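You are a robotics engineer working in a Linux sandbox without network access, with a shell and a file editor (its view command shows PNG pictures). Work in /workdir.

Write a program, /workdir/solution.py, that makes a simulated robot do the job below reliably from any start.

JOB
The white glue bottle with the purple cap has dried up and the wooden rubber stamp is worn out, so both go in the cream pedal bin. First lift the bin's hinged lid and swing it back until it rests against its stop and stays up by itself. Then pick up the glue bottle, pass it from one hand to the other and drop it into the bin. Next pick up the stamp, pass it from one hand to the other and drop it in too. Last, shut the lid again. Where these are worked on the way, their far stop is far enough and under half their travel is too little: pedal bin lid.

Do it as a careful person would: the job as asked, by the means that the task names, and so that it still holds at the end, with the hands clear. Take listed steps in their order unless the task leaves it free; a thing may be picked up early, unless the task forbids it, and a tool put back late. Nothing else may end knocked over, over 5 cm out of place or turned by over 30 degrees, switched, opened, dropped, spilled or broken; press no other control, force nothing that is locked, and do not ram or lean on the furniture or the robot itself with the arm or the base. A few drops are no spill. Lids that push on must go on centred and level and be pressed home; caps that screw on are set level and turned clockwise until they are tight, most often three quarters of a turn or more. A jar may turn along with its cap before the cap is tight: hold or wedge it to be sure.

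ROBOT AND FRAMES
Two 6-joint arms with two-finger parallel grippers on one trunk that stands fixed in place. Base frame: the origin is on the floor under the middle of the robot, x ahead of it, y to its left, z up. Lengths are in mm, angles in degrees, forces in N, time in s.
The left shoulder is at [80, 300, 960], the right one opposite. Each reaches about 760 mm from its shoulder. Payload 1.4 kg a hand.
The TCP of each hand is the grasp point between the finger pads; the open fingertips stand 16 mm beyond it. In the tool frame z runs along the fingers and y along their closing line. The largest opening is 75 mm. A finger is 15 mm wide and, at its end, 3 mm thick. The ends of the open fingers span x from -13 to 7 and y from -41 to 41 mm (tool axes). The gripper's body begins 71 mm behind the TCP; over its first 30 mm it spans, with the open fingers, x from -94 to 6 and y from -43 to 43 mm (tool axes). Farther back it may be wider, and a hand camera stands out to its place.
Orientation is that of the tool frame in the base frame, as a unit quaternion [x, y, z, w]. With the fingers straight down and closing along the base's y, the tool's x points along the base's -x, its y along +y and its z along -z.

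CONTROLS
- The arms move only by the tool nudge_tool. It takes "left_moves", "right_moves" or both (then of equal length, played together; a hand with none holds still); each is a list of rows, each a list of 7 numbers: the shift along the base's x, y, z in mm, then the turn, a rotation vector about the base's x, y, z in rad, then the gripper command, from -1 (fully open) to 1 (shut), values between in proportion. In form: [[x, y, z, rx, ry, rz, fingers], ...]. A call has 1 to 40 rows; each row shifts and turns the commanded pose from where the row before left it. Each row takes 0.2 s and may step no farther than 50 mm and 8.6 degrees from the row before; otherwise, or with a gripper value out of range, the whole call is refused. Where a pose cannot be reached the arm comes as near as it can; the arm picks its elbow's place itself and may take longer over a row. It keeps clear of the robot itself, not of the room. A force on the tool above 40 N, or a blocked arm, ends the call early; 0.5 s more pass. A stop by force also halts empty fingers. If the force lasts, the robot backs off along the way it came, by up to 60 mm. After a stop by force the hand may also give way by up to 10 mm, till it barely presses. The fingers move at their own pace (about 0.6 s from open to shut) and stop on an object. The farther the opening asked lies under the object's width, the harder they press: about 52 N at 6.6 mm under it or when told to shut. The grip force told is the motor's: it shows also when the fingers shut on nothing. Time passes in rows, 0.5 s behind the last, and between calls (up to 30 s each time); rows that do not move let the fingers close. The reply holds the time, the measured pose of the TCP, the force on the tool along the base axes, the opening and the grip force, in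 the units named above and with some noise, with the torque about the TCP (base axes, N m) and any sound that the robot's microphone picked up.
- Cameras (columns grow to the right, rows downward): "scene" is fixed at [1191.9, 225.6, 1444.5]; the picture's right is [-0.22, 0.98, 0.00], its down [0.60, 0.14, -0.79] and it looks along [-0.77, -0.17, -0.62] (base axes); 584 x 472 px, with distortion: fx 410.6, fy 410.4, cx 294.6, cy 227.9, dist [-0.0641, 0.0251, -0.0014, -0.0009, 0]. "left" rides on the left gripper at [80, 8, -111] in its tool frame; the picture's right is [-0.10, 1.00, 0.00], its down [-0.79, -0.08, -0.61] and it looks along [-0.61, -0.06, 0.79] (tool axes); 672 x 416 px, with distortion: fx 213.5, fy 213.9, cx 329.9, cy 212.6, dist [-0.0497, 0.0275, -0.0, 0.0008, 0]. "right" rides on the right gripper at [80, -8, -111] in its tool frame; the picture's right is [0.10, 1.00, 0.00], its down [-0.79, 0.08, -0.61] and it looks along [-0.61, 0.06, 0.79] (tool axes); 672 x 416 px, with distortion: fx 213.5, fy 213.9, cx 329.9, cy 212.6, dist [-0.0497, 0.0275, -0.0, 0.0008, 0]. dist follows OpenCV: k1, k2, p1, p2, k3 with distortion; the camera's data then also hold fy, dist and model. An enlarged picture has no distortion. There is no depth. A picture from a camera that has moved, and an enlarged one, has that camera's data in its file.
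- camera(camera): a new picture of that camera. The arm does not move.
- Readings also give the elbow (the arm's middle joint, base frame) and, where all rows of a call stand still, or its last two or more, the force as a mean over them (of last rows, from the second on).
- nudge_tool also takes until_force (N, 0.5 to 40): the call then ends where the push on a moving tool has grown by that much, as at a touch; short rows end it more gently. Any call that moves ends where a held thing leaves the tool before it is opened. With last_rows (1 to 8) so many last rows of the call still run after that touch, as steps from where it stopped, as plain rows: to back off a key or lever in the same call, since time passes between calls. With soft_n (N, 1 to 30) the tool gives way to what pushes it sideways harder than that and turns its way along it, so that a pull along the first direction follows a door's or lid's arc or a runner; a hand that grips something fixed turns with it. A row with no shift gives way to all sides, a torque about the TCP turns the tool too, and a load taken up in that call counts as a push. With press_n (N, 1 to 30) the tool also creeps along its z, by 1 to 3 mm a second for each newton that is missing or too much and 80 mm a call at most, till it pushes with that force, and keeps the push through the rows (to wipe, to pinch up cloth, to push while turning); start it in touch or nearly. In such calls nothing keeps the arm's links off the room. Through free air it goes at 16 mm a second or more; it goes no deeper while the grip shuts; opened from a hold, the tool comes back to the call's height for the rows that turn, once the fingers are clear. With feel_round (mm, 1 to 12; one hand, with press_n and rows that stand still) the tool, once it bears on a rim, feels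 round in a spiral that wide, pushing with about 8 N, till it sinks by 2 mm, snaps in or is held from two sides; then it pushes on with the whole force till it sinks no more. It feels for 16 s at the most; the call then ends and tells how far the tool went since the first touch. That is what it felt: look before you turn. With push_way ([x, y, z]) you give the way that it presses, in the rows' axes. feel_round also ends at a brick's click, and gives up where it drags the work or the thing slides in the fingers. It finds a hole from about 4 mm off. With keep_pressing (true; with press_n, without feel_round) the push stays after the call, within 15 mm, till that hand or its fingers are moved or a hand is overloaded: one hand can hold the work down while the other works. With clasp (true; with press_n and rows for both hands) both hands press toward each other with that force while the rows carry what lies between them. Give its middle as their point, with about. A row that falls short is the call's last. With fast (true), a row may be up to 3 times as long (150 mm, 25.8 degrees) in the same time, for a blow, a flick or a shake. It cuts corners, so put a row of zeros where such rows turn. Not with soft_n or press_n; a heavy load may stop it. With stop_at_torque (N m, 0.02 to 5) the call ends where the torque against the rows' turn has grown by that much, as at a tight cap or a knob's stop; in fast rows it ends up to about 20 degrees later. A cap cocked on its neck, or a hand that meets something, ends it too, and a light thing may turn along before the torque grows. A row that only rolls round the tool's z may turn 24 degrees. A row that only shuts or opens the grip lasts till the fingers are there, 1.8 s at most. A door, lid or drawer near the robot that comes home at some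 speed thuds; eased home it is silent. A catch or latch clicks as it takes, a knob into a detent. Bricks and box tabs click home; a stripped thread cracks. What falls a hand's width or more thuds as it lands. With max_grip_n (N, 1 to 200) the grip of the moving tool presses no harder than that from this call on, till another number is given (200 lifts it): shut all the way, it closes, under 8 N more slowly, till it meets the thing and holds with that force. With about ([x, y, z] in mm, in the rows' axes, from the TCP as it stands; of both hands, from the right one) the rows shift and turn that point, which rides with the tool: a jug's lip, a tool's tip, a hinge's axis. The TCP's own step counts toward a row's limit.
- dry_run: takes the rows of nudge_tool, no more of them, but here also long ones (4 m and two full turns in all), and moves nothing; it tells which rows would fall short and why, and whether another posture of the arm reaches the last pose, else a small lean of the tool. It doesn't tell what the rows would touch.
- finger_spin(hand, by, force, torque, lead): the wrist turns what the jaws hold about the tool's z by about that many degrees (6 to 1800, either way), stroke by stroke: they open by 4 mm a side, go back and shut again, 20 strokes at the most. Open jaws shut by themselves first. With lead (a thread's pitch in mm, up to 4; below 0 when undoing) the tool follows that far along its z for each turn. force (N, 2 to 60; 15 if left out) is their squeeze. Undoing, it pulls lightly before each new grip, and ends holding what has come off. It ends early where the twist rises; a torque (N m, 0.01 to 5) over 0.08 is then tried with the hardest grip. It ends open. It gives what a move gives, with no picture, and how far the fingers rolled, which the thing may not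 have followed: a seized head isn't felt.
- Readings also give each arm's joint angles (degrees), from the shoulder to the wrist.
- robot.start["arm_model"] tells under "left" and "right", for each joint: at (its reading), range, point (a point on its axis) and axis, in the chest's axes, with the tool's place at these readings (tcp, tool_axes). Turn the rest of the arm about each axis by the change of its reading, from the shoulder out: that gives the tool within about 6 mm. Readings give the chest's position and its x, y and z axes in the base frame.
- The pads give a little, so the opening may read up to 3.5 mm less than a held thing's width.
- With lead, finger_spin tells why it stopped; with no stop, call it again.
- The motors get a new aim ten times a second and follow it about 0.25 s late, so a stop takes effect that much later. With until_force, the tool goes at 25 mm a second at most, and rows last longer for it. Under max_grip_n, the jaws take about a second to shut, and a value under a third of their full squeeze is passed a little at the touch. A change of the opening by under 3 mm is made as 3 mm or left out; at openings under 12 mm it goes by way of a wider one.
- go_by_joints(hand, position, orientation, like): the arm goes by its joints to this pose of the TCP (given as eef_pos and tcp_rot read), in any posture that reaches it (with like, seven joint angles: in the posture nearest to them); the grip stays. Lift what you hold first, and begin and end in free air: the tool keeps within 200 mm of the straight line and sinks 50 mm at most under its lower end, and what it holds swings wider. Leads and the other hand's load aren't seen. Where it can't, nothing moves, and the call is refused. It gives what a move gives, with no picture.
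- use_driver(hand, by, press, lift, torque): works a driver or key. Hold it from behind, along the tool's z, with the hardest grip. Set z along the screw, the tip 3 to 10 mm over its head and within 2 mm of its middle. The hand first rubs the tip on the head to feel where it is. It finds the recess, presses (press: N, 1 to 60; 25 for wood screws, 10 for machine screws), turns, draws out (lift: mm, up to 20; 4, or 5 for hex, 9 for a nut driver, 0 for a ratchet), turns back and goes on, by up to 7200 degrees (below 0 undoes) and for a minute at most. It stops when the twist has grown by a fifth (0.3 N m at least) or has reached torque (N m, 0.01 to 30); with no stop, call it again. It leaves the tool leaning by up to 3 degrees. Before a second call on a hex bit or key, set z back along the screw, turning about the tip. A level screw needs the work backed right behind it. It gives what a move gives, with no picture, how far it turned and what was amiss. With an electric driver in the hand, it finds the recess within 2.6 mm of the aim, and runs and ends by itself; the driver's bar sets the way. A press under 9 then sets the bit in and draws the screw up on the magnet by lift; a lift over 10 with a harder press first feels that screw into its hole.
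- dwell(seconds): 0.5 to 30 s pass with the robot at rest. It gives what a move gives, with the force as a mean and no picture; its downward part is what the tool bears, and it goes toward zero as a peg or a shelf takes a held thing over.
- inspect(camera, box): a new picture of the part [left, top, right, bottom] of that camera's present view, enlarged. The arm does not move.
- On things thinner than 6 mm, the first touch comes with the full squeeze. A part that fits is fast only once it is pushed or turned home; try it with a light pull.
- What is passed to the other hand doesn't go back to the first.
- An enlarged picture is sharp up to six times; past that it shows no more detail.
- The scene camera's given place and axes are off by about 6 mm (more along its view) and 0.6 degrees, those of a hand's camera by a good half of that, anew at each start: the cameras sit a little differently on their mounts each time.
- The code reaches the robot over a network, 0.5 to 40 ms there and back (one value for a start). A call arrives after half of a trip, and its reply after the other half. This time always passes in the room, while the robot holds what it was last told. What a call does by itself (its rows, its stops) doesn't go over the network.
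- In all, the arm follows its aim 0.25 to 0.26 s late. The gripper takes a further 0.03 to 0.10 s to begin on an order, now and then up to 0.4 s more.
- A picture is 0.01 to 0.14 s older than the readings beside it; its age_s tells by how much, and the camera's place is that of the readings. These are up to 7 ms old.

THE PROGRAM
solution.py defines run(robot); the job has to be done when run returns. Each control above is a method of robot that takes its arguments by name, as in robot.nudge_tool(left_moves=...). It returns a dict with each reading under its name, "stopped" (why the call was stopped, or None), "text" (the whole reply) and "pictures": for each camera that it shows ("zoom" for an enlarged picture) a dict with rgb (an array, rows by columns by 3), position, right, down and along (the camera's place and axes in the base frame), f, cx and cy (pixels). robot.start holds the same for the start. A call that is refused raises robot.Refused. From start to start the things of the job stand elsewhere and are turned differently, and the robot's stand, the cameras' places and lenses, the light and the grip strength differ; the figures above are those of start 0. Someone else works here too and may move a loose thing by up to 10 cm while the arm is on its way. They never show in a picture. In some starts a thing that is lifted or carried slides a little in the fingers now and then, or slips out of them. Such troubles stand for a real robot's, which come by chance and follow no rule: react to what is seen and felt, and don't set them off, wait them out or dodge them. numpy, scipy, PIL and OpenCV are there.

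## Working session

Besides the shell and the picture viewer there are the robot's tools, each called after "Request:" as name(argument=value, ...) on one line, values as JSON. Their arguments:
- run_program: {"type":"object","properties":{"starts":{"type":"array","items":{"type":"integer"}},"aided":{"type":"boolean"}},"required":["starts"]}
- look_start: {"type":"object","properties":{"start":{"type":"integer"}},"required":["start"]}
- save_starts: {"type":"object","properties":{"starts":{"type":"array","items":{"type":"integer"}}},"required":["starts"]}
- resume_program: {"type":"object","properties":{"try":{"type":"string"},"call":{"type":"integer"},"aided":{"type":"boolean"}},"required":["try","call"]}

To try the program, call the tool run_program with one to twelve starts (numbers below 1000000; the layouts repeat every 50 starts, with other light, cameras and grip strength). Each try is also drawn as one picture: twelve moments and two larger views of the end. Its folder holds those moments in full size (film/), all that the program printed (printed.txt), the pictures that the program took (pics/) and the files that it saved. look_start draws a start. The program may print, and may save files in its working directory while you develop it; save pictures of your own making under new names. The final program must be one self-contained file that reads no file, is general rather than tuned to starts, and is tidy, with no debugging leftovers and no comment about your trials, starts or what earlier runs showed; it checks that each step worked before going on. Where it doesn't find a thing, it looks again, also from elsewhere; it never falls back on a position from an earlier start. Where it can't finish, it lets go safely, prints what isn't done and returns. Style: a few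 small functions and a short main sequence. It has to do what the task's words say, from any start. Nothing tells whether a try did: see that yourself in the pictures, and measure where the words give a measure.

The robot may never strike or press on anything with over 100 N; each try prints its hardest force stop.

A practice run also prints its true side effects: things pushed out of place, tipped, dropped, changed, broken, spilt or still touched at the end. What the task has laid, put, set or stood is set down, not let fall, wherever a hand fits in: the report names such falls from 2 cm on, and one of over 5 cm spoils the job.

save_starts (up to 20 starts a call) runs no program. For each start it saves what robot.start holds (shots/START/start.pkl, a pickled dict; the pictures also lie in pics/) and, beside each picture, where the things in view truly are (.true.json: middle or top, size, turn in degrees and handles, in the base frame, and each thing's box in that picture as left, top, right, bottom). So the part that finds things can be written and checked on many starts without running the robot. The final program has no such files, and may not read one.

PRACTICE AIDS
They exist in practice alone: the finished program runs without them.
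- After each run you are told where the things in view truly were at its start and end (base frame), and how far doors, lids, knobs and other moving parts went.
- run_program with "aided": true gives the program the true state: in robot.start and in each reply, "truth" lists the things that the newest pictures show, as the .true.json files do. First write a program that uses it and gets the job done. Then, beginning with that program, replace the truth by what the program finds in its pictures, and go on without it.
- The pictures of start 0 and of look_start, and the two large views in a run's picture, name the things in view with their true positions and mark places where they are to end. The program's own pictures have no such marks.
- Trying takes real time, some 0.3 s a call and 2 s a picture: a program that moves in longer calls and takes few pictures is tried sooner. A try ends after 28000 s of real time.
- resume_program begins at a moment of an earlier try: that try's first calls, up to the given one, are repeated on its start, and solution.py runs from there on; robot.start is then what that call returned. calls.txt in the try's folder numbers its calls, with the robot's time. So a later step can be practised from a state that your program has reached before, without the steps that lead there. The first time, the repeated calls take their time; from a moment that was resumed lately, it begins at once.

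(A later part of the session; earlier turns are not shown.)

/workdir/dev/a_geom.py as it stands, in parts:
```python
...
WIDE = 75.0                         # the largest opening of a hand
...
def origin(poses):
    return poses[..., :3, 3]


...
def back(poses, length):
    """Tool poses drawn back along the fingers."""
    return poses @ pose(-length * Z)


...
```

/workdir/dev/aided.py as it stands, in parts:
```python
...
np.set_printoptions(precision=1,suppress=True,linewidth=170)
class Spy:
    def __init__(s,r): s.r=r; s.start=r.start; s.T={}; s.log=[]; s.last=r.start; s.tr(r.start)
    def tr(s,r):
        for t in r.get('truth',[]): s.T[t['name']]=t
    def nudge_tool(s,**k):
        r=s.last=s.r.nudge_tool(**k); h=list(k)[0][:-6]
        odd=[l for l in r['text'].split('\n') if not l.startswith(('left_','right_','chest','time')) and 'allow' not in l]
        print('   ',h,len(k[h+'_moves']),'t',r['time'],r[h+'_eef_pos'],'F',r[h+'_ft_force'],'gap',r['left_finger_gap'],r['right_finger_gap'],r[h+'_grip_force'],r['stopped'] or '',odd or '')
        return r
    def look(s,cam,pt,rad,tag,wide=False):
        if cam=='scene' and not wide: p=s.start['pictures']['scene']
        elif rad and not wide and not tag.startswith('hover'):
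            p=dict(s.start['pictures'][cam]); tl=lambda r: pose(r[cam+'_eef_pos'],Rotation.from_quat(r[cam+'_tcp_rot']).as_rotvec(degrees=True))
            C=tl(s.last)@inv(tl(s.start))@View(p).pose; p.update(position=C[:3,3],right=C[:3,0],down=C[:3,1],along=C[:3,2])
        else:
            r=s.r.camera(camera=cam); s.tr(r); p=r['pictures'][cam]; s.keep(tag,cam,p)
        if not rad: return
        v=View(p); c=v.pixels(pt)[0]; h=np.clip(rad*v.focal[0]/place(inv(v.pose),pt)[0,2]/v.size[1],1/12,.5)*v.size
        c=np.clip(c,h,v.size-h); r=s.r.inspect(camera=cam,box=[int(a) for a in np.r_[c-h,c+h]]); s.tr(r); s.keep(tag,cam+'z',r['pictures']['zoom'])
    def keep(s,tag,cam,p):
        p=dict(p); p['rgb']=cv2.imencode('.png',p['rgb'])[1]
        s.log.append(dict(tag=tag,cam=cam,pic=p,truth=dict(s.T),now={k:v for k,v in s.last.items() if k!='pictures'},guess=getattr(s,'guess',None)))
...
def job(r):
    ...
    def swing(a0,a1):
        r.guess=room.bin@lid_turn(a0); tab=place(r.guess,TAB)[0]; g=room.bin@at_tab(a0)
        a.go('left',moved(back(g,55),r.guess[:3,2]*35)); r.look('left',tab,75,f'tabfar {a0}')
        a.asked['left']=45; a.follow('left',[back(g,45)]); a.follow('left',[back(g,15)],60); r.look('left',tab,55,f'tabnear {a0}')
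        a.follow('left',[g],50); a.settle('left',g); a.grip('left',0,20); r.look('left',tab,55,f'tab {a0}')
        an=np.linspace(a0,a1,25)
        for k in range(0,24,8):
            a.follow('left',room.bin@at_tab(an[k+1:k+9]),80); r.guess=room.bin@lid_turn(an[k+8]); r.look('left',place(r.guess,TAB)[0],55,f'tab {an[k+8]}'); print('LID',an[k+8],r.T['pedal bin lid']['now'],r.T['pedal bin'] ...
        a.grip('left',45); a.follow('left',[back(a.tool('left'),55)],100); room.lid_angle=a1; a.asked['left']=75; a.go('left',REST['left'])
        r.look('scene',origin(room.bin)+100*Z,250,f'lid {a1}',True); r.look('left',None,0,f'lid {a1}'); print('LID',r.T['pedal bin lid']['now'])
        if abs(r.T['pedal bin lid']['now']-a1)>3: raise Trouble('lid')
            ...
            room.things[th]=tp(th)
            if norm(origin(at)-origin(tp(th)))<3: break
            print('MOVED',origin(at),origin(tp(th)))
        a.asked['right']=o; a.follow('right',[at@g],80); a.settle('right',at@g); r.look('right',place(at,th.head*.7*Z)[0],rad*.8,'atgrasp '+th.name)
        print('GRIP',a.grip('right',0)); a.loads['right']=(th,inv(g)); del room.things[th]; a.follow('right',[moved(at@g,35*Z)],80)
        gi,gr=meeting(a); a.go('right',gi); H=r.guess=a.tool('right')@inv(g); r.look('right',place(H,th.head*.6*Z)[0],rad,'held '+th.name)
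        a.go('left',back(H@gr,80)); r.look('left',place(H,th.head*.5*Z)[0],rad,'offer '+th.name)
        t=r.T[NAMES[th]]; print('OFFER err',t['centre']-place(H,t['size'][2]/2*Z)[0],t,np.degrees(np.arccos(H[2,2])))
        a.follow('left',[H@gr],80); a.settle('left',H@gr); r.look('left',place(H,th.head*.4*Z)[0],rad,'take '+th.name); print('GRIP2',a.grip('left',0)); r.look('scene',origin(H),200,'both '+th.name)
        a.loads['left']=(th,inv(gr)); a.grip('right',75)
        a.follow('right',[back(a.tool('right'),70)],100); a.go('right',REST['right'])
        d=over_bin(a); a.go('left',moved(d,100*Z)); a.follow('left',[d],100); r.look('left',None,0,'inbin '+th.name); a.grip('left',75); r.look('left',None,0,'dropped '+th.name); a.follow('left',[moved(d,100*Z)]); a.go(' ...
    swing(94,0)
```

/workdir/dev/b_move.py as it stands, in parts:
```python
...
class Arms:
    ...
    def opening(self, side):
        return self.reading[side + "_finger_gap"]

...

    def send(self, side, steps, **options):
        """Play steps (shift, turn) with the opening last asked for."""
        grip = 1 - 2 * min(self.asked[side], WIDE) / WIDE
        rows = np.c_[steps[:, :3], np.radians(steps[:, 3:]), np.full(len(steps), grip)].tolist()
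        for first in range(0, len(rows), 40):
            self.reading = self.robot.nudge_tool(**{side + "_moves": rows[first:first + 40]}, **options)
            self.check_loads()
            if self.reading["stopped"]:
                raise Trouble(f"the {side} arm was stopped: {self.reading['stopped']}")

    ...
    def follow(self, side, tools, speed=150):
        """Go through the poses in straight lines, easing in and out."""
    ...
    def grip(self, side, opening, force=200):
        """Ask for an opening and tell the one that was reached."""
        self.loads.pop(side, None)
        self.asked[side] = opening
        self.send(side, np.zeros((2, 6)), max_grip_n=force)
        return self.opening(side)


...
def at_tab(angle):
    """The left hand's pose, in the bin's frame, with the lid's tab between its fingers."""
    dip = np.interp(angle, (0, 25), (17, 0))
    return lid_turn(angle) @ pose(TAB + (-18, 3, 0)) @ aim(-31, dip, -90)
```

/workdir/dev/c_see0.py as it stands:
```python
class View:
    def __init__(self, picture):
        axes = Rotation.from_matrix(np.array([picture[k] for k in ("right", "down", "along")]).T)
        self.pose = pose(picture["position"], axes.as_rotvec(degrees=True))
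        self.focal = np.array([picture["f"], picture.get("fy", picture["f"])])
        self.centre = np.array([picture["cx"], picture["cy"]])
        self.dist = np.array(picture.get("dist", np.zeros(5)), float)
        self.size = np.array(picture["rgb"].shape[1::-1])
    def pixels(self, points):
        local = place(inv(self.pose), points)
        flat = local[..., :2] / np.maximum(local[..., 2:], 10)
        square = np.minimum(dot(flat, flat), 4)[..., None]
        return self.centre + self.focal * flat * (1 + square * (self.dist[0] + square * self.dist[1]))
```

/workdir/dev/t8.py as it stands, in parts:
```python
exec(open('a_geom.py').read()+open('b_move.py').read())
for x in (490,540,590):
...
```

Request:
run_program(starts=[0,2,3,10], aided=true)

```text
start 0: the program ran to its end; ended at 164 s after 111 calls; force stops 0; side effects: none; picture: runs/006_start0/film.png
truly, at the start (base frame, mm): pedal bin lid middle [590.0, 221.0, 803.0], turned to -0.0 degrees (shut 0.0, open 94.0); glue bottle middle [514.0, -109.0, 802.0], turned -162.0 degrees; rubber stamp middle [617.0, -227.0, 754.0], turned -130.0 degrees; top chest drawer middle [581.0, -269.0, 608.0], slid to 0.0 (shut 0.0, open 290.0); glue jar lid middle [720.0, -210.0, 767.0], turned -90.0 degrees; glue jar middle [720.0, -210.0, 742.0], turned -90.0 degrees; pedal bin middle [590.0, 220.0, 612.0], turned 180.0 degrees
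truly, at the end (base frame, mm): pedal bin lid middle [590.0, 222.0, 803.0], turned to -0.0 degrees (shut 0.0, open 94.0)
truly, parts that move: pedal bin lid turns from 0 (shut) to 94 (open) degrees: -0 at the start, -0 to 94 on the way, -0 at the end; top chest drawer slides from 0 (shut) to 290 (open) mm: 0 at the start, 0 to 0 on the way, 0 at the end; pedal turns from 0 (shut) to 6 (open) degrees: -0 at the start, -0 to -0 on the way, -0 at the end; second chest drawer slides from 0 (shut) to 290 (open) mm: 0 at the start, 0 to 0 on the way, 0 at the end
29.3 52.5  
GRIP 29.3
    right 6 t 96.3 [615.6, -227.3, 805.1] F [-0.5, 0.3, -2.2] gap 74.5 29.3 52.3  
    right 18 t 100.8 [475.6, -221.3, 848.7] F [0.5, -0.3, -0.8] gap 74.5 29.3 52.2  
    left 22 t 105.9 [445.4, -120.7, 850.0] F [-3.6, 3.5, 0.4] gap 74.5 29.3 0.1  
OFFER err [ 0.9 -4.9 -1.6] {'name': 'rubber stamp', 'centre': [480.0, -211.0, 833.0], 'size': [62.0, 32.0, 78.0], 'yaw': 128.0, 'tilt': 46, 'foot_top_z': [782.0, 885.0]} 47.95720426796062
    left 9 t 108.5 [483.3, -187.8, 818.0] F [1.8, 0.2, 0.7] gap 74.5 29.3 0.0  
    left 1 t 109.2 [485.0, -185.7, 816.8] F [-0.9, 0.8, 3.8] gap 74.5 29.3 0.1  
    left 2 t 110.6 [483.4, -186.2, 815.7] F [-2.1, 2.6, 2.0] gap 29.8 29.3 51.9  
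GRIP2 29.8
    right 2 t 112.0 [475.4, -220.5, 850.4] F [1.1, -0.6, -1.6] gap 29.4 74.8 0.0  
    right 7 t 113.9 [473.3, -251.8, 909.9] F [0.2, 0.4, -2.3] gap 29.4 74.8 0.1  
    right 19 t 118.3 [382.8, -330.3, 1048.1] F [4.8, 0.0, 3.5] gap 29.4 74.8 0.0  
    left 24 t 126.1 [594.2, 257.5, 846.3] F [2.5, -0.7, -0.3] gap 29.3 74.8 49.4  
    left 8 t 128.3 [597.8, 261.3, 751.7] F [-10.2, 0.8, 2.4] gap 29.3 74.8 49.2  
    left 2 t 129.7 [597.1, 262.1, 749.7] F [-2.5, 0.1, 1.1] gap 74.9 74.8 0.0  
    left 7 t 131.6 [594.1, 262.5, 839.0] F [4.6, -1.0, -2.7] gap 74.9 74.8 0.1  
    left 15 t 135.1 [334.4, 381.7, 1018.4] F [2.9, 0.6, 2.0] gap 74.9 74.8 0.0  
    left 17 t 139.1 [522.3, 34.6, 1083.9] F [-5.0, 5.7, -4.8] gap 74.9 74.8 0.1  
    left 5 t 140.6 [533.6, 69.9, 1072.6] F [3.4, -3.8, 3.1] gap 44.9 74.8 0.1  
    left 6 t 142.3 [555.5, 77.8, 1070.2] F [-4.4, 2.2, -1.2] gap 44.9 74.8 0.0  
    left 6 t 144.1 [572.7, 72.2, 1057.1] F [1.0, -0.6, 0.6] gap 44.9 74.8 0.0  
    left 1 t 144.8 [572.7, 74.2, 1055.4] F [-5.5, 3.2, -2.9] gap 44.9 74.8 0.0  
    left 2 t 148.2 [573.7, 74.7, 1056.1] F [0.5, -2.0, 2.0] gap 5.0 74.8 21.1  
    left 13 t 151.3 [574.8, 217.1, 1025.2] F [3.5, -1.2, 2.2] gap 5.5 74.8 23.6  
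LID 62.66666666666667 61.8 [590.0, 220.0, 612.0]
    left 13 t 154.5 [573.8, 322.5, 929.8] F [1.2, -1.7, 3.2] gap 5.4 74.8 23.8  
LID 31.333333333333336 31.4 [589.0, 219.0, 613.0]
    left 13 t 157.6 [574.8, 365.1, 806.3] F [-3.3, -2.3, 3.6] gap 8.2 74.8 21.4  
LID 0.0 3.3 [590.0, 221.0, 612.0]
    left 2 t 158.8 [573.0, 364.2, 802.4] F [-1.5, -0.2, 2.9] gap 45.2 74.8 0.0  ['heard: thud']
    left 6 t 160.5 [523.5, 389.1, 799.1] F [3.4, 0.5, -3.9] gap 45.2 74.8 0.0  
    left 14 t 163.8 [329.0, 380.3, 1011.6] F [-0.5, -0.4, -3.6] gap 75.0 74.8 0.0  
LID -0.0

start 2: the program ran to its end; ended at 163 s after 115 calls; force stops 0; side effects: none; picture: runs/006_start2/film.png
truly, at the start (base frame, mm): pedal bin lid middle [590.0, 171.0, 803.0], turned to -0.0 degrees (shut 0.0, open 94.0); glue bottle middle [657.0, -170.0, 802.0], turned -61.0 degrees; rubber stamp middle [533.0, -291.0, 754.0], turned -35.0 degrees; top chest drawer middle [581.0, -319.0, 608.0], slid to 0.0 (shut 0.0, open 290.0); glue jar lid middle [720.0, -260.0, 767.0], turned -90.0 degrees; glue jar middle [720.0, -260.0, 742.0], turned -90.0 degrees; pedal bin middle [590.0, 170.0, 612.0], turned 180.0 degrees
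truly, at the end (base frame, mm): pedal bin lid middle [590.0, 171.0, 803.0], turned to -0.0 degrees (shut 0.0, open 94.0); glue jar lid middle [720.0, -260.0, 767.0], turned -90.0 degrees
truly, parts that move: pedal bin lid turns from 0 (shut) to 94 (open) degrees: -0 at the start, -0 to 94 on the way, -0 at the end; top chest drawer slides from 0 (shut) to 290 (open) mm: 0 at the start, 0 to 0 on the way, 0 at the end; pedal turns from 0 (shut) to 6 (open) degrees: -0 at the start, -0 to -0 on the way, -0 at the end; second chest drawer slides from 0 (shut) to 290 (open) mm: 0 at the start, 0 to 0 on the way, 0 at the end
, 971.0]} 17.035445132520863
    left 9 t 102.8 [569.8, -240.1, 903.8] F [-6.3, 6.9, 2.5] gap 75.0 29.5 0.1  
    left 1 t 103.5 [572.4, -238.4, 904.2] F [0.2, -0.3, 1.7] gap 75.0 29.5 0.0  
    left 1 t 104.2 [571.6, -236.6, 898.1] F [2.7, -2.9, 1.0] gap 75.0 29.5 0.1  
    left 1 t 104.9 [570.6, -236.8, 897.8] F [-0.3, 0.1, 0.1] gap 75.0 29.5 0.0  
    left 1 t 105.6 [571.8, -235.8, 897.7] F [2.0, -1.2, -0.8] gap 75.0 29.5 0.1  
    left 1 t 106.3 [571.5, -236.1, 897.8] F [-1.5, 1.0, 0.0] gap 75.0 29.5 0.2  
    left 1 t 107.0 [571.1, -236.5, 898.1] F [-1.2, 0.9, -0.2] gap 75.0 29.5 0.1  
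    left 1 t 107.8 [570.7, -236.9, 898.6] F [3.6, -3.9, -2.6] gap 75.0 29.5 0.0  
    left 2 t 108.9 [570.7, -237.1, 898.4] F [1.5, -1.4, 0.9] gap 29.5 29.5 54.0  
GRIP2 29.5
    right 2 t 110.2 [570.7, -250.9, 950.8] F [-6.5, 0.2, -2.5] gap 29.2 74.5 0.0  
    right 7 t 112.3 [544.0, -271.0, 1000.1] F [-6.4, 1.2, -4.5] gap 29.2 74.5 0.0  
    right 9 t 114.6 [379.2, -328.9, 1048.5] F [4.3, 0.3, 2.7] gap 29.2 74.5 0.2  
    left 34 t 125.0 [598.0, 214.3, 864.8] F [-9.9, 1.4, -0.8] gap 29.0 74.5 53.4  
    left 9 t 127.3 [600.7, 211.0, 754.9] F [2.5, -0.4, 0.5] gap 29.0 74.5 53.9  
    left 2 t 128.7 [601.7, 210.9, 753.7] F [0.5, -0.4, 1.6] gap 75.0 74.5 0.0  ['heard: thud, thud']
    left 7 t 130.6 [592.2, 212.4, 834.2] F [-0.4, 0.0, -2.6] gap 75.0 74.5 0.1  
    left 15 t 134.1 [334.7, 380.4, 1021.7] F [2.7, 0.4, 1.6] gap 75.0 74.5 0.0  
    left 18 t 138.2 [524.4, -10.7, 1087.1] F [-5.0, 7.6, -4.5] gap 75.0 74.5 0.0  
    left 5 t 139.8 [533.3, 18.2, 1071.5] F [7.2, -7.6, 4.9] gap 45.0 74.5 0.1  
    left 6 t 141.5 [555.3, 26.2, 1069.8] F [-4.7, 2.0, -2.2] gap 45.0 74.5 0.0  
    left 6 t 143.2 [571.3, 24.7, 1056.2] F [-10.3, 7.9, -3.7] gap 45.0 74.5 0.0  
    left 2 t 147.3 [574.7, 25.5, 1056.1] F [2.1, -0.4, 1.0] gap 5.0 74.5 22.0  
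    left 13 t 150.4 [574.1, 164.3, 1028.8] F [3.5, -1.3, 2.6] gap 5.0 74.5 22.3  
LID 62.66666666666667 63.2 [590.0, 170.0, 612.0]
    left 13 t 153.6 [573.7, 274.9, 930.0] F [1.4, -0.3, 2.0] gap 5.0 74.5 22.3  
LID 31.333333333333336 31.5 [590.0, 170.0, 612.0]
    left 13 t 156.7 [573.8, 315.5, 804.2] F [-3.5, -0.9, 2.8] gap 8.2 74.5 22.2  
LID 0.0 3.1 [590.0, 170.0, 612.0]
    left 2 t 157.8 [571.6, 314.6, 799.1] F [-2.2, 0.5, 2.8] gap 45.2 74.5 0.0  ['heard: thud']
    left 6 t 159.6 [523.3, 337.8, 797.4] F [3.3, 0.2, -2.9] gap 45.2 74.5 0.0  
    left 14 t 162.9 [330.2, 380.2, 1010.9] F [0.9, -1.8, -0.3] gap 75.0 74.5 0.2  
LID -0.0

start 3: the program ran to its end; ended at 161 s after 109 calls; force stops 0; side effects: none; picture: runs/006_start3/film.png
truly, at the start (base frame, mm): pedal bin lid middle [540.0, 221.0, 803.0], turned to -0.0 degrees (shut 0.0, open 94.0); glue bottle middle [525.0, -37.0, 802.0], turned 149.0 degrees; rubber stamp middle [630.0, -339.0, 754.0], turned 106.0 degrees; glue jar lid middle [670.0, -210.0, 767.0], turned -90.0 degrees; top chest drawer middle [531.0, -269.0, 608.0], slid to 0.0 (shut 0.0, open 290.0); glue jar middle [670.0, -210.0, 742.0], turned -90.0 degrees; pedal bin middle [540.0, 220.0, 612.0], turned 180.0 degrees; second chest drawer middle [531.0, -269.0, 465.0], slid to 0.0 (shut 0.0, open 290.0); pedal middle [540.0, 370.0, 479.0], turned to -0.0 degrees (shut 0.0, open 6.0)
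truly, at the end (base frame, mm): pedal bin lid middle [539.0, 222.0, 803.0], turned to -0.0 degrees (shut 0.0, open 94.0); glue jar lid middle [670.0, -210.0, 767.0], turned -90.0 degrees; glue jar middle [670.0, -210.0, 742.0], turned -90.0 degrees
truly, parts that move: pedal bin lid turns from 0 (shut) to 94 (open) degrees: -0 at the start, -0 to 94 on the way, -0 at the end; top chest drawer slides from 0 (shut) to 290 (open) mm: 0 at the start, 0 to 0 on the way, 0 at the end; second chest drawer slides from 0 (shut) to 290 (open) mm: 0 at the start, 0 to 0 on the way, 0 at the end; pedal turns from 0 (shut) to 6 (open) degrees: -0 at the start, -0 to -0 on the way, -0 at the end
-198.0, 950.0], 'size': [62.0, 32.0, 78.0], 'yaw': 171.0, 'tilt': 44, 'foot_top_z': [907.0, 993.0]} 44.542343937818266
    left 8 t 101.1 [576.8, -178.4, 927.3] F [-2.5, 4.2, 1.1] gap 74.9 29.7 0.0  
    left 1 t 101.8 [582.5, -174.9, 922.7] F [-2.8, 2.5, 2.0] gap 74.9 29.7 0.1  
    left 1 t 102.5 [581.7, -175.2, 922.0] F [2.0, -2.5, -0.2] gap 74.9 29.7 0.1  
    left 2 t 103.9 [580.6, -175.8, 917.5] F [2.9, -4.9, -0.6] gap 29.0 29.7 52.8  
GRIP2 29.0
    right 2 t 105.2 [571.3, -206.2, 961.4] F [0.3, 0.4, 0.0] gap 29.0 74.9 0.1  
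    right 7 t 107.2 [552.5, -268.0, 992.3] F [-5.8, 3.2, -3.0] gap 29.0 74.9 0.0  
    right 13 t 110.3 [383.2, -330.7, 1037.6] F [1.2, -0.1, -1.0] gap 29.0 74.9 0.1  
    left 30 t 121.0 [542.0, 258.6, 837.0] F [-8.4, 1.1, 0.4] gap 29.0 74.9 52.6  
    left 8 t 123.1 [540.8, 257.7, 742.3] F [-0.3, 1.0, 0.8] gap 29.0 74.9 53.0  
    left 2 t 124.5 [541.4, 257.5, 742.1] F [-2.3, -0.3, 0.4] gap 74.9 74.9 0.1  ['heard: thud']
    left 7 t 126.4 [538.6, 257.6, 821.7] F [-0.4, 0.1, -2.1] gap 74.9 74.9 0.2  
    left 14 t 129.7 [336.1, 384.1, 1022.4] F [2.4, -0.9, 0.0] gap 74.9 74.9 0.1  
    left 16 t 133.4 [469.9, 35.7, 1081.3] F [-5.4, 6.5, -5.4] gap 74.9 74.9 0.0  
    left 5 t 135.0 [485.8, 69.5, 1075.5] F [3.6, -4.4, 3.2] gap 44.9 74.9 0.0  
    left 6 t 136.7 [507.0, 75.1, 1074.6] F [-0.9, -0.3, 1.7] gap 44.9 74.9 0.1  
    left 6 t 138.4 [519.5, 75.9, 1049.6] F [-4.2, 2.8, -1.9] gap 44.9 74.9 0.1  
    left 1 t 139.2 [523.6, 72.5, 1056.0] F [-7.0, 5.6, -4.6] gap 44.9 74.9 0.1  
    left 1 t 139.9 [523.8, 73.2, 1056.4] F [0.0, -0.7, -0.2] gap 44.9 74.9 0.0  
    left 1 t 140.6 [522.2, 74.4, 1054.2] F [-3.0, 3.2, -2.8] gap 44.9 74.9 0.0  
    left 1 t 141.3 [522.7, 74.0, 1054.9] F [5.8, -3.5, 2.7] gap 44.9 74.9 0.1  
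    left 2 t 145.3 [522.3, 76.5, 1053.2] F [1.5, -1.0, 0.3] gap 5.0 74.9 21.4  
    left 13 t 148.5 [523.1, 218.9, 1021.4] F [0.2, -1.9, 0.3] gap 5.0 74.9 21.8  
LID 62.66666666666667 62.3 [541.0, 219.0, 612.0]
    left 12 t 151.4 [523.2, 319.6, 933.6] F [2.3, -0.9, 0.8] gap 5.3 74.9 23.1  
LID 31.333333333333336 33.8 [538.0, 218.0, 613.0]
    left 13 t 155.1 [525.0, 368.1, 807.1] F [-1.3, -0.2, 3.0] gap 6.3 74.9 21.8  
LID 0.0 4.9 [539.0, 221.0, 612.0]
    left 2 t 156.3 [522.8, 366.9, 802.9] F [0.3, -0.2, 1.8] gap 45.2 74.9 0.1  ['heard: thud']
    left 6 t 158.0 [475.4, 389.0, 806.1] F [2.4, -0.2, -3.7] gap 45.2 74.9 0.1  
    left 14 t 161.3 [328.7, 381.0, 1011.8] F [0.0, 1.6, -1.2] gap 74.9 74.9 0.0  
LID -0.0

start 10: the program ran to its end; ended at 166 s after 119 calls; force stops 0; side effects: none; picture: runs/006_start10/film.png
truly, at the start (base frame, mm): pedal bin lid middle [490.0, 271.0, 803.0], turned to -0.0 degrees (shut 0.0, open 94.0); glue bottle middle [396.0, -4.0, 802.0], turned -139.0 degrees; rubber stamp middle [361.0, -116.0, 754.0], turned 69.0 degrees; glue jar lid middle [620.0, -160.0, 767.0], turned -90.0 degrees; top chest drawer middle [481.0, -219.0, 608.0], slid to 0.0 (shut 0.0, open 290.0); glue jar middle [620.0, -160.0, 742.0], turned -90.0 degrees; pedal bin middle [490.0, 270.0, 612.0], turned 180.0 degrees; pedal middle [490.0, 420.0, 479.0], turned to -0.0 degrees (shut 0.0, open 6.0); second chest drawer middle [481.0, -219.0, 465.0], slid to 0.0 (shut 0.0, open 290.0)
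truly, at the end (base frame, mm): pedal bin lid middle [490.0, 272.0, 803.0], turned to -0.0 degrees (shut 0.0, open 94.0); glue jar lid middle [620.0, -160.0, 767.0], turned -90.0 degrees; glue jar middle [620.0, -160.0, 742.0], turned -90.0 degrees
truly, parts that move: pedal bin lid turns from 0 (shut) to 94 (open) degrees: -0 at the start, -0 to 94 on the way, -0 at the end; top chest drawer slides from 0 (shut) to 290 (open) mm: 0 at the start, 0 to 0 on the way, 0 at the end; pedal turns from 0 (shut) to 6 (open) degrees: -0 at the start, -0 to -0 on the way, -0 at the end; second chest drawer slides from 0 (shut) to 290 (open) mm: 0 at the start, 0 to 0 on the way, 0 at the end
   right 6 t 104.6 [356.9, -119.1, 802.5] F [-0.4, 0.4, -3.0] gap 75.0 29.9 51.8  
    right 10 t 107.6 [374.9, -157.3, 981.6] F [-1.2, 0.7, -2.1] gap 75.0 29.9 52.4  
    left 19 t 112.2 [351.4, -54.2, 943.5] F [-1.9, 1.4, 1.0] gap 75.0 29.9 0.0  
OFFER err [-0.8 -0.4 -3.6] {'name': 'rubber stamp', 'centre': [376.0, -147.0, 960.0], 'size': [62.0, 32.0, 78.0], 'yaw': 116.0, 'tilt': 30, 'foot_top_z': [909.0, 1011.0]} 31.140549190639245
    left 9 t 114.6 [379.4, -132.1, 942.7] F [-2.7, 3.6, 2.4] gap 75.0 30.1 0.0  
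    left 1 t 115.3 [379.4, -132.8, 939.5] F [-1.1, 1.6, 1.1] gap 75.0 30.1 0.1  
    left 2 t 116.8 [379.7, -132.6, 939.5] F [-2.0, 1.3, 1.7] gap 29.1 30.1 51.8  
GRIP2 29.1
    right 2 t 118.2 [375.9, -157.8, 984.4] F [0.1, 0.9, -1.0] gap 29.1 75.0 0.1  
    right 7 t 120.1 [346.4, -198.7, 1031.0] F [0.2, 0.5, -2.7] gap 29.1 75.0 0.0  
    right 8 t 122.2 [376.4, -327.3, 1040.5] F [0.6, 0.8, 0.9] gap 29.1 75.0 0.1  
    left 25 t 129.1 [477.4, 305.1, 835.3] F [-3.6, -0.3, -0.2] gap 29.1 75.0 51.9  
    left 8 t 131.2 [485.6, 306.8, 739.9] F [0.1, -0.8, 1.1] gap 29.1 75.0 51.8  
    left 2 t 132.6 [485.2, 307.0, 738.8] F [-3.9, -1.3, 2.0] gap 75.0 75.0 0.2  ['heard: thud']
    left 7 t 134.6 [477.3, 308.0, 824.9] F [4.1, -0.4, -3.1] gap 75.0 75.0 0.0  
    left 13 t 137.8 [334.1, 383.1, 1018.7] F [2.6, 0.3, 2.2] gap 75.0 75.0 0.1  
    left 14 t 141.1 [423.1, 87.4, 1080.4] F [-0.9, 2.9, -2.9] gap 75.0 75.0 0.1  
    left 5 t 142.7 [433.8, 120.0, 1077.6] F [2.9, -3.1, 2.8] gap 45.1 75.0 0.1  
    left 6 t 144.5 [456.6, 124.9, 1070.3] F [-0.9, 0.3, 0.6] gap 45.1 75.0 0.1  
    left 6 t 146.3 [472.3, 124.3, 1058.6] F [-2.0, 0.1, 1.7] gap 45.1 75.0 0.1  
    left 1 t 147.0 [472.9, 123.9, 1055.0] F [-0.2, -0.9, 2.2] gap 45.1 75.0 0.1  
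    left 2 t 150.5 [473.5, 125.7, 1054.3] F [-0.7, 1.6, 1.0] gap 4.9 75.0 21.5  
    left 13 t 153.7 [473.7, 267.3, 1023.0] F [1.0, -2.5, 1.0] gap 4.9 75.0 21.8  
LID 62.66666666666667 61.8 [490.0, 270.0, 612.0]
    left 12 t 156.7 [472.8, 372.4, 924.1] F [-0.1, -2.4, 0.1] gap 4.9 75.0 22.5  
LID 31.333333333333336 30.8 [490.0, 271.0, 612.0]
    left 12 t 159.8 [472.3, 411.5, 807.0] F [-0.7, -1.4, 0.7] gap 8.7 75.0 21.8  
LID 0.0 4.2 [490.0, 271.0, 612.0]
    left 2 t 161.0 [471.0, 410.8, 801.7] F [-0.8, -0.5, 0.9] gap 44.5 75.0 0.0  ['heard: thud']
    left 6 t 162.7 [426.2, 438.4, 805.7] F [1.9, 0.4, -2.1] gap 44.5 75.0 0.0  
    left 14 t 166.1 [328.4, 380.1, 1010.5] F [-0.8, -0.9, -3.0] gap 74.6 75.0 0.1  
LID -0.0
```

```bash
cd /workdir/dev; python3 - <<'E'
s=open('b_move.py').read()
s=s.replace('''    def send(self, side, steps, **options):
        """Play steps (shift, turn) with the opening last asked for."""
        grip = 1 - 2 * min(self.asked[side], WIDE) / WIDE
        rows = np.c_[steps[:, :3], np.radians(steps[:, 3:]), np.full(len(steps), grip)].tolist()
''','''    def send(self, side, steps, openings=None, **options):
        """Play steps (shift, turn), with these openings or else the one last asked for."""
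        openings = np.full(len(steps), self.asked[side]) if openings is None else openings
        self.asked[side] = openings[-1]
        rows = np.c_[steps[:, :3], np.radians(steps[:, 3:]), np.clip(1 - 2 * openings / WIDE, -1, 1)].tolist()
''')
s=s.replace('''        self.asked[side] = opening
        self.send(side, np.zeros((2, 6)), max_grip_n=force)
        return self.opening(side)
''','''        self.send(side, np.zeros((2, 6)), np.full(2, opening), max_grip_n=force)
        return self.opening(side)

    def ease_open(self, side, opening):
        openings = np.arange(max(self.opening(side), 9) + 3.5, opening + 4, 3.5)
        self.send(side, np.zeros((len(openings), 6)), openings, max_grip_n=200)
''')
open('b_move.py','w').write(s)
s=open('aided.py').read()
s=s.replace("class Spy:","_F=open('dbg.txt','w')\nimport builtins\ndef print(*a):\n    builtins.print(*a,file=_F,flush=True)\n    if str(a[0]) in ('TROUBLE','MOVED'): builtins.print(*a)\nclass Spy:")
s=s.replace("a.grip('left',0,20)","a.grip('left',0,14)").replace("an=np.linspace(a0,a1,25)","an=np.linspace(a0,a1+(0 if a1 else 4),25)")
s=s.replace("a.grip('left',45); a.follow('left',[back(a.tool","a.follow('left',[room.bin@at_tab(95 if a1 else -3)],20); a.ease_open('left',40); a.follow('left',[back(a.tool")
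s=s.replace("r.look('scene',origin(H),200,'both '+th.name)","")
open('aided.py','w').write(s)
E
cat a_geom.py b_move.py c_see0.py aided.py > ../solution.py; grep -h "^LID\|OFFER" ../runs/006*/printed.txt | cut -c1-50 | paste - - - - -
```

```text
LID 31.333333333333332 29.0 [590.0, 220.0, 612.0]	LID 62.666666666666664 61.8 [590.0, 220.0, 612.0]	LID 94.0 94.0 [590.0, 220.0, 612.0]	LID 94.0	OFFER err [ 3.2 -5.2  0.3] {'name': 'glue bottle',
OFFER err [ 0.9 -4.9 -1.6] {'name': 'rubber stamp'	LID 62.66666666666667 61.8 [590.0, 220.0, 612.0]	LID 31.333333333333336 31.4 [589.0, 219.0, 613.0]	LID 0.0 3.3 [590.0, 221.0, 612.0]	LID -0.0
LID 31.333333333333332 30.2 [490.0, 270.0, 612.0]	LID 62.666666666666664 61.6 [490.0, 270.0, 612.0]	LID 94.0 92.9 [490.0, 270.0, 612.0]	LID 94.0	OFFER err [-3.7  0.9 -3.4] {'name': 'glue bottle',
OFFER err [-0.8 -0.4 -3.6] {'name': 'rubber stamp'	LID 62.66666666666667 61.8 [490.0, 270.0, 612.0]	LID 31.333333333333336 30.8 [490.0, 271.0, 612.0]	LID 0.0 4.2 [490.0, 271.0, 612.0]	LID -0.0
LID 31.333333333333332 29.8 [590.0, 170.0, 612.0]	LID 62.666666666666664 62.7 [590.0, 170.0, 612.0]	LID 94.0 94.0 [590.0, 170.0, 612.0]	LID 94.0	OFFER err [-3.1 -1.3  2.1] {'name': 'glue bottle',
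OFFER err [-3.8 -1.7 -2.4] {'name': 'rubber stamp'	LID 62.66666666666667 63.2 [590.0, 170.0, 612.0]	LID 31.333333333333336 31.5 [590.0, 170.0, 612.0]	LID 0.0 3.1 [590.0, 170.0, 612.0]	LID -0.0
LID 31.333333333333332 30.1 [540.0, 220.0, 612.0]	LID 62.666666666666664 62.3 [540.0, 220.0, 612.0]	LID 94.0 93.5 [540.0, 220.0, 612.0]	LID 94.0	OFFER err [ 1.4 -0.6  2.9] {'name': 'glue bottle',
OFFER err [-4.  -3.5  6.4] {'name': 'rubber stamp'	LID 62.66666666666667 62.3 [541.0, 219.0, 612.0]	LID 31.333333333333336 33.8 [538.0, 218.0, 613.0]	LID 0.0 4.9 [539.0, 221.0, 612.0]	LID -0.0
```

Request:
run_program(starts=[1,4,5,6,7,8,13,16,18,19], aided=true)

```text
start 1: the program ran to its end; ended at 149 s after 101 calls; force stops 0; side effects: bin lid is still touched; picture: runs/007_start1/film.png
truly, at the start (base frame, mm): pedal bin lid middle [540.0, 271.0, 803.0], turned to -0.0 degrees (shut 0.0, open 94.0); glue bottle middle [613.0, -53.0, 802.0], turned -135.0 degrees; rubber stamp middle [522.0, -205.0, 754.0], turned -45.0 degrees; top chest drawer middle [531.0, -219.0, 608.0], slid to 0.0 (shut 0.0, open 290.0); glue jar lid middle [670.0, -160.0, 767.0], turned -90.0 degrees; glue jar middle [670.0, -160.0, 742.0], turned -90.0 degrees; pedal bin middle [540.0, 270.0, 612.0], turned 180.0 degrees; pedal middle [540.0, 420.0, 479.0], turned to -0.0 degrees (shut 0.0, open 6.0); second chest drawer middle [531.0, -219.0, 465.0], slid to 0.0 (shut 0.0, open 290.0)
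truly, at the end (base frame, mm): pedal bin lid middle [539.0, 211.0, 897.0], turned to 51.8 degrees (shut 0.0, open 94.0); glue bottle middle [544.0, 293.0, 496.0], turned 176.0 degrees; rubber stamp middle [538.0, 179.0, 486.0], turned -11.0 degrees; glue jar lid middle [670.0, -160.0, 767.0], turned -90.0 degrees
truly, parts that move: pedal bin lid turns from 0 (shut) to 94 (open) degrees: -0 at the start, -0 to 94 on the way, 51.8 at the end; top chest drawer slides from 0 (shut) to 290 (open) mm: 0 at the start, 0 to 0 on the way, 0 at the end; pedal turns from 0 (shut) to 6 (open) degrees: -0 at the start, -0 to -0 on the way, -0 at the end; second chest drawer slides from 0 (shut) to 290 (open) mm: 0 at the start, 0 to 0 on the way, 0 at the end
TROUBLE the left arm was stopped: stopped in row 5 (left hand): the held thing left the tool; the commanded pose is now the measured one

start 4: the program ran to its end; ended at 167 s after 106 calls; force stops 0; side effects: none; picture: runs/007_start4/film.png
truly, at the start (base frame, mm): pedal bin lid middle [490.0, 171.0, 803.0], turned to -0.0 degrees (shut 0.0, open 94.0); glue bottle middle [560.0, -119.0, 802.0], turned -149.0 degrees; rubber stamp middle [367.0, -442.0, 754.0], turned 160.0 degrees; glue jar lid middle [620.0, -260.0, 767.0], turned -90.0 degrees; glue jar middle [620.0, -260.0, 742.0], turned -90.0 degrees; top chest drawer middle [481.0, -319.0, 608.0], slid to 0.0 (shut 0.0, open 290.0); pedal bin middle [490.0, 170.0, 612.0], turned 180.0 degrees; pedal middle [490.0, 320.0, 479.0], turned to -0.0 degrees (shut 0.0, open 6.0); second chest drawer middle [481.0, -319.0, 465.0], slid to 0.0 (shut 0.0, open 290.0)
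truly, at the end (base frame, mm): pedal bin lid middle [496.0, 177.0, 803.0], turned to -0.0 degrees (shut 0.0, open 94.0); glue jar lid middle [620.0, -260.0, 767.0], turned -90.0 degrees; glue jar middle [620.0, -260.0, 742.0], turned -90.0 degrees
truly, parts that move: pedal bin lid turns from 0 (shut) to 94 (open) degrees: -0 at the start, -0 to 94 on the way, -0 at the end; top chest drawer slides from 0 (shut) to 290 (open) mm: 0 at the start, 0 to 0 on the way, 0 at the end; pedal turns from 0 (shut) to 6 (open) degrees: -0 at the start, -0 to -0 on the way, -0 at the end; second chest drawer slides from 0 (shut) to 290 (open) mm: 0 at the start, 0 to 0 on the way, 0 at the end

start 5: the program ran to its end; ended at 39 s after 37 calls; force stops 0; side effects: none; picture: runs/007_start5/film.png
truly, at the start (base frame, mm): pedal bin lid middle [490.0, 171.0, 803.0], turned to -0.0 degrees (shut 0.0, open 94.0); glue bottle middle [377.0, -280.0, 802.0], turned -85.0 degrees; rubber stamp middle [464.0, -448.0, 754.0], turned -163.0 degrees; glue jar lid middle [620.0, -260.0, 767.0], turned -90.0 degrees; glue jar middle [620.0, -260.0, 742.0], turned -90.0 degrees; top chest drawer middle [481.0, -319.0, 608.0], slid to 0.0 (shut 0.0, open 290.0); pedal bin middle [490.0, 170.0, 612.0], turned 180.0 degrees; pedal middle [490.0, 320.0, 479.0], turned to -0.0 degrees (shut 0.0, open 6.0); second chest drawer middle [481.0, -319.0, 465.0], slid to 0.0 (shut 0.0, open 290.0)
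truly, at the end (base frame, mm): pedal bin lid middle [488.0, 29.0, 915.0], turned to 90.4 degrees (shut 0.0, open 94.0); glue bottle middle [377.0, -280.0, 802.0], turned -85.0 degrees; rubber stamp middle [464.0, -448.0, 754.0], turned -163.0 degrees; glue jar lid middle [620.0, -260.0, 767.0], turned -90.0 degrees; glue jar middle [620.0, -260.0, 742.0], turned -90.0 degrees; top chest drawer middle [481.0, -319.0, 608.0], slid to 0.0 (shut 0.0, open 290.0)
truly, parts that move: pedal bin lid turns from 0 (shut) to 94 (open) degrees: -0 at the start, -0 to 93.6 on the way, 90.4 at the end; top chest drawer slides from 0 (shut) to 290 (open) mm: 0 at the start, 0 to 0 on the way, 0 at the end; pedal turns from 0 (shut) to 6 (open) degrees: -0 at the start, -0 to -0 on the way, -0 at the end; second chest drawer slides from 0 (shut) to 290 (open) mm: 0 at the start, 0 to 0 on the way, 0 at the end
TROUBLE lid

start 6: the program ran to its end; ended at 169 s after 106 calls; force stops 0; side effects: none; picture: runs/007_start6/film.png
truly, at the start (base frame, mm): pedal bin lid middle [590.0, 171.0, 803.0], turned to -0.0 degrees (shut 0.0, open 94.0); glue bottle middle [593.0, -199.0, 802.0], turned 102.0 degrees; rubber stamp middle [505.0, -371.0, 754.0], turned 68.0 degrees; top chest drawer middle [581.0, -319.0, 608.0], slid to 0.0 (shut 0.0, open 290.0); glue jar lid middle [720.0, -260.0, 767.0], turned -90.0 degrees; glue jar middle [720.0, -260.0, 742.0], turned -90.0 degrees; pedal bin middle [590.0, 170.0, 612.0], turned 180.0 degrees
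truly, at the end (base frame, mm): pedal bin lid middle [590.0, 171.0, 803.0], turned to -0.0 degrees (shut 0.0, open 94.0); glue jar lid middle [720.0, -260.0, 767.0], turned -90.0 degrees
truly, parts that move: pedal bin lid turns from 0 (shut) to 94 (open) degrees: -0 at the start, -0 to 94 on the way, -0 at the end; top chest drawer slides from 0 (shut) to 290 (open) mm: 0 at the start, 0 to 0 on the way, 0 at the end; pedal turns from 0 (shut) to 6 (open) degrees: -0 at the start, -0 to -0 on the way, -0 at the end; second chest drawer slides from 0 (shut) to 290 (open) mm: 0 at the start, 0 to 0 on the way, 0 at the end

start 7: the program ran to its end; ended at 166 s after 109 calls; force stops 0; side effects: none; picture: runs/007_start7/film.png
truly, at the start (base frame, mm): pedal bin lid middle [540.0, 221.0, 803.0], turned to -0.0 degrees (shut 0.0, open 94.0); glue bottle middle [539.0, -228.0, 802.0], turned 110.0 degrees; rubber stamp middle [519.0, -380.0, 754.0], turned -64.0 degrees; top chest drawer middle [531.0, -269.0, 608.0], slid to 0.0 (shut 0.0, open 290.0); glue jar lid middle [670.0, -210.0, 767.0], turned -90.0 degrees; glue jar middle [670.0, -210.0, 742.0], turned -90.0 degrees; pedal bin middle [540.0, 220.0, 612.0], turned 180.0 degrees; pedal middle [540.0, 370.0, 479.0], turned to -0.0 degrees (shut 0.0, open 6.0); second chest drawer middle [531.0, -269.0, 465.0], slid to 0.0 (shut 0.0, open 290.0)
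truly, at the end (base frame, mm): pedal bin lid middle [540.0, 223.0, 803.0], turned to -0.0 degrees (shut 0.0, open 94.0); glue jar lid middle [670.0, -210.0, 767.0], turned -90.0 degrees; glue jar middle [670.0, -210.0, 742.0], turned -90.0 degrees
truly, parts that move: pedal bin lid turns from 0 (shut) to 94 (open) degrees: -0 at the start, -0 to 94 on the way, -0 at the end; top chest drawer slides from 0 (shut) to 290 (open) mm: 0 at the start, 0 to 0 on the way, 0 at the end; pedal turns from 0 (shut) to 6 (open) degrees: -0 at the start, -0 to -0 on the way, -0 at the end; second chest drawer slides from 0 (shut) to 290 (open) mm: 0 at the start, 0 to 0 on the way, 0 at the end

start 8: the program ran to its end; ended at 132 s after 95 calls; force stops 0; side effects: rubber stamp is still touched; picture: runs/007_start8/film.png
truly, at the start (base frame, mm): pedal bin lid middle [540.0, 271.0, 803.0], turned to -0.0 degrees (shut 0.0, open 94.0); glue bottle middle [514.0, -82.0, 802.0], turned 43.0 degrees; rubber stamp middle [458.0, -207.0, 754.0], turned 31.0 degrees; top chest drawer middle [531.0, -219.0, 608.0], slid to 0.0 (shut 0.0, open 290.0); glue jar lid middle [670.0, -160.0, 767.0], turned -90.0 degrees; glue jar middle [670.0, -160.0, 742.0], turned -90.0 degrees; pedal bin middle [540.0, 270.0, 612.0], turned 180.0 degrees; second chest drawer middle [531.0, -219.0, 465.0], slid to 0.0 (shut 0.0, open 290.0); pedal middle [540.0, 420.0, 479.0], turned to -0.0 degrees (shut 0.0, open 6.0)
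truly, at the end (base frame, mm): pedal bin lid middle [541.0, 122.0, 914.0], turned to 94.0 degrees (shut 0.0, open 94.0); glue bottle middle [616.0, 289.0, 552.0], turned -78.0 degrees; bin top [539.0, 270.0, 464.0], turned -179.0 degrees; rubber stamp middle [541.0, -96.0, 822.0], turned -2.0 degrees; glue jar lid middle [670.0, -160.0, 767.0], turned -90.0 degrees; glue jar middle [670.0, -160.0, 742.0], turned -90.0 degrees; top chest drawer middle [531.0, -219.0, 608.0], slid to 0.0 (shut 0.0, open 290.0); pedal bin middle [539.0, 270.0, 612.0], turned -179.0 degrees
truly, parts that move: pedal bin lid turns from 0 (shut) to 94 (open) degrees: -0 at the start, -0 to 94 on the way, 94 at the end; top chest drawer slides from 0 (shut) to 290 (open) mm: 0 at the start, 0 to 0 on the way, 0 at the end; second chest drawer slides from 0 (shut) to 290 (open) mm: 0 at the start, 0 to 0 on the way, 0 at the end; pedal turns from 0 (shut) to 6 (open) degrees: -0 at the start, -0 to -0 on the way, -0 at the end
TROUBLE no free way for the left arm

start 13: the program ran to its end; ended at 163 s after 108 calls; force stops 0; side effects: none; picture: runs/007_start13/film.png
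truly, at the start (base frame, mm): pedal bin lid middle [540.0, 171.0, 803.0], turned to -0.0 degrees (shut 0.0, open 94.0); glue bottle middle [415.0, -150.0, 802.0], turned -88.0 degrees; rubber stamp middle [524.0, -343.0, 754.0], turned 145.0 degrees; glue jar lid middle [670.0, -260.0, 767.0], turned -90.0 degrees; top chest drawer middle [531.0, -319.0, 608.0], slid to 0.0 (shut 0.0, open 290.0); glue jar middle [670.0, -260.0, 742.0], turned -90.0 degrees; pedal bin middle [540.0, 170.0, 612.0], turned 180.0 degrees; pedal middle [540.0, 320.0, 479.0], turned to -0.0 degrees (shut 0.0, open 6.0); second chest drawer middle [531.0, -319.0, 465.0], slid to 0.0 (shut 0.0, open 290.0)
truly, at the end (base frame, mm): pedal bin lid middle [536.0, 169.0, 803.0], turned to -0.0 degrees (shut 0.0, open 94.0); glue jar lid middle [670.0, -260.0, 767.0], turned -90.0 degrees; glue jar middle [670.0, -260.0, 742.0], turned -90.0 degrees
truly, parts that move: pedal bin lid turns from 0 (shut) to 94 (open) degrees: -0 at the start, -0 to 94 on the way, -0 at the end; top chest drawer slides from 0 (shut) to 290 (open) mm: 0 at the start, 0 to 0 on the way, 0 at the end; pedal turns from 0 (shut) to 6 (open) degrees: -0 at the start, -0 to -0 on the way, -0 at the end; second chest drawer slides from 0 (shut) to 290 (open) mm: 0 at the start, 0 to 0 on the way, 0 at the end

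start 16: the program ran to its end; ended at 166 s after 112 calls; force stops 0; side effects: none; picture: runs/007_start16/film.png
truly, at the start (base frame, mm): pedal bin lid middle [490.0, 221.0, 803.0], turned to -0.0 degrees (shut 0.0, open 94.0); glue bottle middle [550.0, -85.0, 802.0], turned 94.0 degrees; rubber stamp middle [536.0, -163.0, 754.0], turned 163.0 degrees; glue jar lid middle [620.0, -210.0, 767.0], turned -90.0 degrees; glue jar middle [620.0, -210.0, 742.0], turned -90.0 degrees; top chest drawer middle [481.0, -269.0, 608.0], slid to 0.0 (shut 0.0, open 290.0); pedal bin middle [490.0, 220.0, 612.0], turned 180.0 degrees; pedal middle [490.0, 370.0, 479.0], turned to -0.0 degrees (shut 0.0, open 6.0); second chest drawer middle [481.0, -269.0, 465.0], slid to 0.0 (shut 0.0, open 290.0)
truly, at the end (base frame, mm): pedal bin lid middle [487.0, 222.0, 803.0], turned to -0.0 degrees (shut 0.0, open 94.0); glue jar lid middle [620.0, -210.0, 767.0], turned -90.0 degrees; glue jar middle [620.0, -210.0, 742.0], turned -90.0 degrees
truly, parts that move: pedal bin lid turns from 0 (shut) to 94 (open) degrees: -0 at the start, -0 to 94 on the way, -0 at the end; top chest drawer slides from 0 (shut) to 290 (open) mm: 0 at the start, 0 to 0 on the way, 0 at the end; pedal turns from 0 (shut) to 6 (open) degrees: -0 at the start, -0 to -0 on the way, -0 at the end; second chest drawer slides from 0 (shut) to 290 (open) mm: 0 at the start, 0 to 0 on the way, 0 at the end

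start 18: the program ran to its end; ended at 49 s after 48 calls; force stops 0; side effects: spare glue bottle is still touched; picture: runs/007_start18/film.png
truly, at the start (base frame, mm): pedal bin lid middle [490.0, 221.0, 803.0], turned to -0.0 degrees (shut 0.0, open 94.0); glue bottle middle [538.0, -141.0, 802.0], turned -41.0 degrees; rubber stamp middle [485.0, -314.0, 754.0], turned 93.0 degrees; glue jar lid middle [620.0, -210.0, 767.0], turned -90.0 degrees; glue jar middle [620.0, -210.0, 742.0], turned -90.0 degrees; top chest drawer middle [481.0, -269.0, 608.0], slid to 0.0 (shut 0.0, open 290.0); pedal bin middle [490.0, 220.0, 612.0], turned 180.0 degrees; pedal middle [490.0, 370.0, 479.0], turned to -0.0 degrees (shut 0.0, open 6.0); second chest drawer middle [481.0, -269.0, 465.0], slid to 0.0 (shut 0.0, open 290.0)
truly, at the end (base frame, mm): pedal bin lid middle [483.0, 69.0, 914.0], turned to 94.0 degrees (shut 0.0, open 94.0); glue bottle middle [527.0, -145.0, 803.0], turned -44.0 degrees; rubber stamp middle [485.0, -314.0, 754.0], turned 93.0 degrees; glue jar lid middle [620.0, -210.0, 767.0], turned -90.0 degrees; glue jar middle [620.0, -210.0, 742.0], turned -90.0 degrees; top chest drawer middle [481.0, -269.0, 608.0], slid to 0.0 (shut 0.0, open 290.0); second chest drawer middle [481.0, -269.0, 465.0], slid to 0.0 (shut 0.0, open 290.0)
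truly, parts that move: pedal bin lid turns from 0 (shut) to 94 (open) degrees: -0 at the start, -0 to 94 on the way, 94 at the end; top chest drawer slides from 0 (shut) to 290 (open) mm: 0 at the start, 0 to 0 on the way, 0 at the end; pedal turns from 0 (shut) to 6 (open) degrees: -0 at the start, -0 to -0 on the way, -0 at the end; second chest drawer slides from 0 (shut) to 290 (open) mm: 0 at the start, 0 to 0 on the way, 0 at the end
TROUBLE the glue bottle slipped out of the right hand

start 19: the program ran to its end; ended at 167 s after 107 calls; force stops 0; side effects: none; picture: runs/007_start19/film.png
truly, at the start (base frame, mm): pedal bin lid middle [540.0, 171.0, 803.0], turned to -0.0 degrees (shut 0.0, open 94.0); glue bottle middle [499.0, -60.0, 802.0], turned -165.0 degrees; rubber stamp middle [433.0, -393.0, 754.0], turned 124.0 degrees; glue jar lid middle [670.0, -260.0, 767.0], turned -90.0 degrees; top chest drawer middle [531.0, -319.0, 608.0], slid to 0.0 (shut 0.0, open 290.0); glue jar middle [670.0, -260.0, 742.0], turned -90.0 degrees; pedal bin middle [540.0, 170.0, 612.0], turned 180.0 degrees; pedal middle [540.0, 320.0, 479.0], turned to -0.0 degrees (shut 0.0, open 6.0); second chest drawer middle [531.0, -319.0, 465.0], slid to 0.0 (shut 0.0, open 290.0)
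truly, at the end (base frame, mm): pedal bin lid middle [540.0, 171.0, 803.0], turned to -0.0 degrees (shut 0.0, open 94.0); glue jar lid middle [670.0, -260.0, 767.0], turned -90.0 degrees; glue jar middle [670.0, -260.0, 742.0], turned -90.0 degrees
truly, parts that move: pedal bin lid turns from 0 (shut) to 94 (open) degrees: -0 at the start, -0 to 94 on the way, -0 at the end; top chest drawer slides from 0 (shut) to 290 (open) mm: 0 at the start, 0 to 0 on the way, 0 at the end; pedal turns from 0 (shut) to 6 (open) degrees: -0 at the start, -0 to -0 on the way, -0 at the end; second chest drawer slides from 0 (shut) to 290 (open) mm: 0 at the start, 0 to 0 on the way, 0 at the end
```

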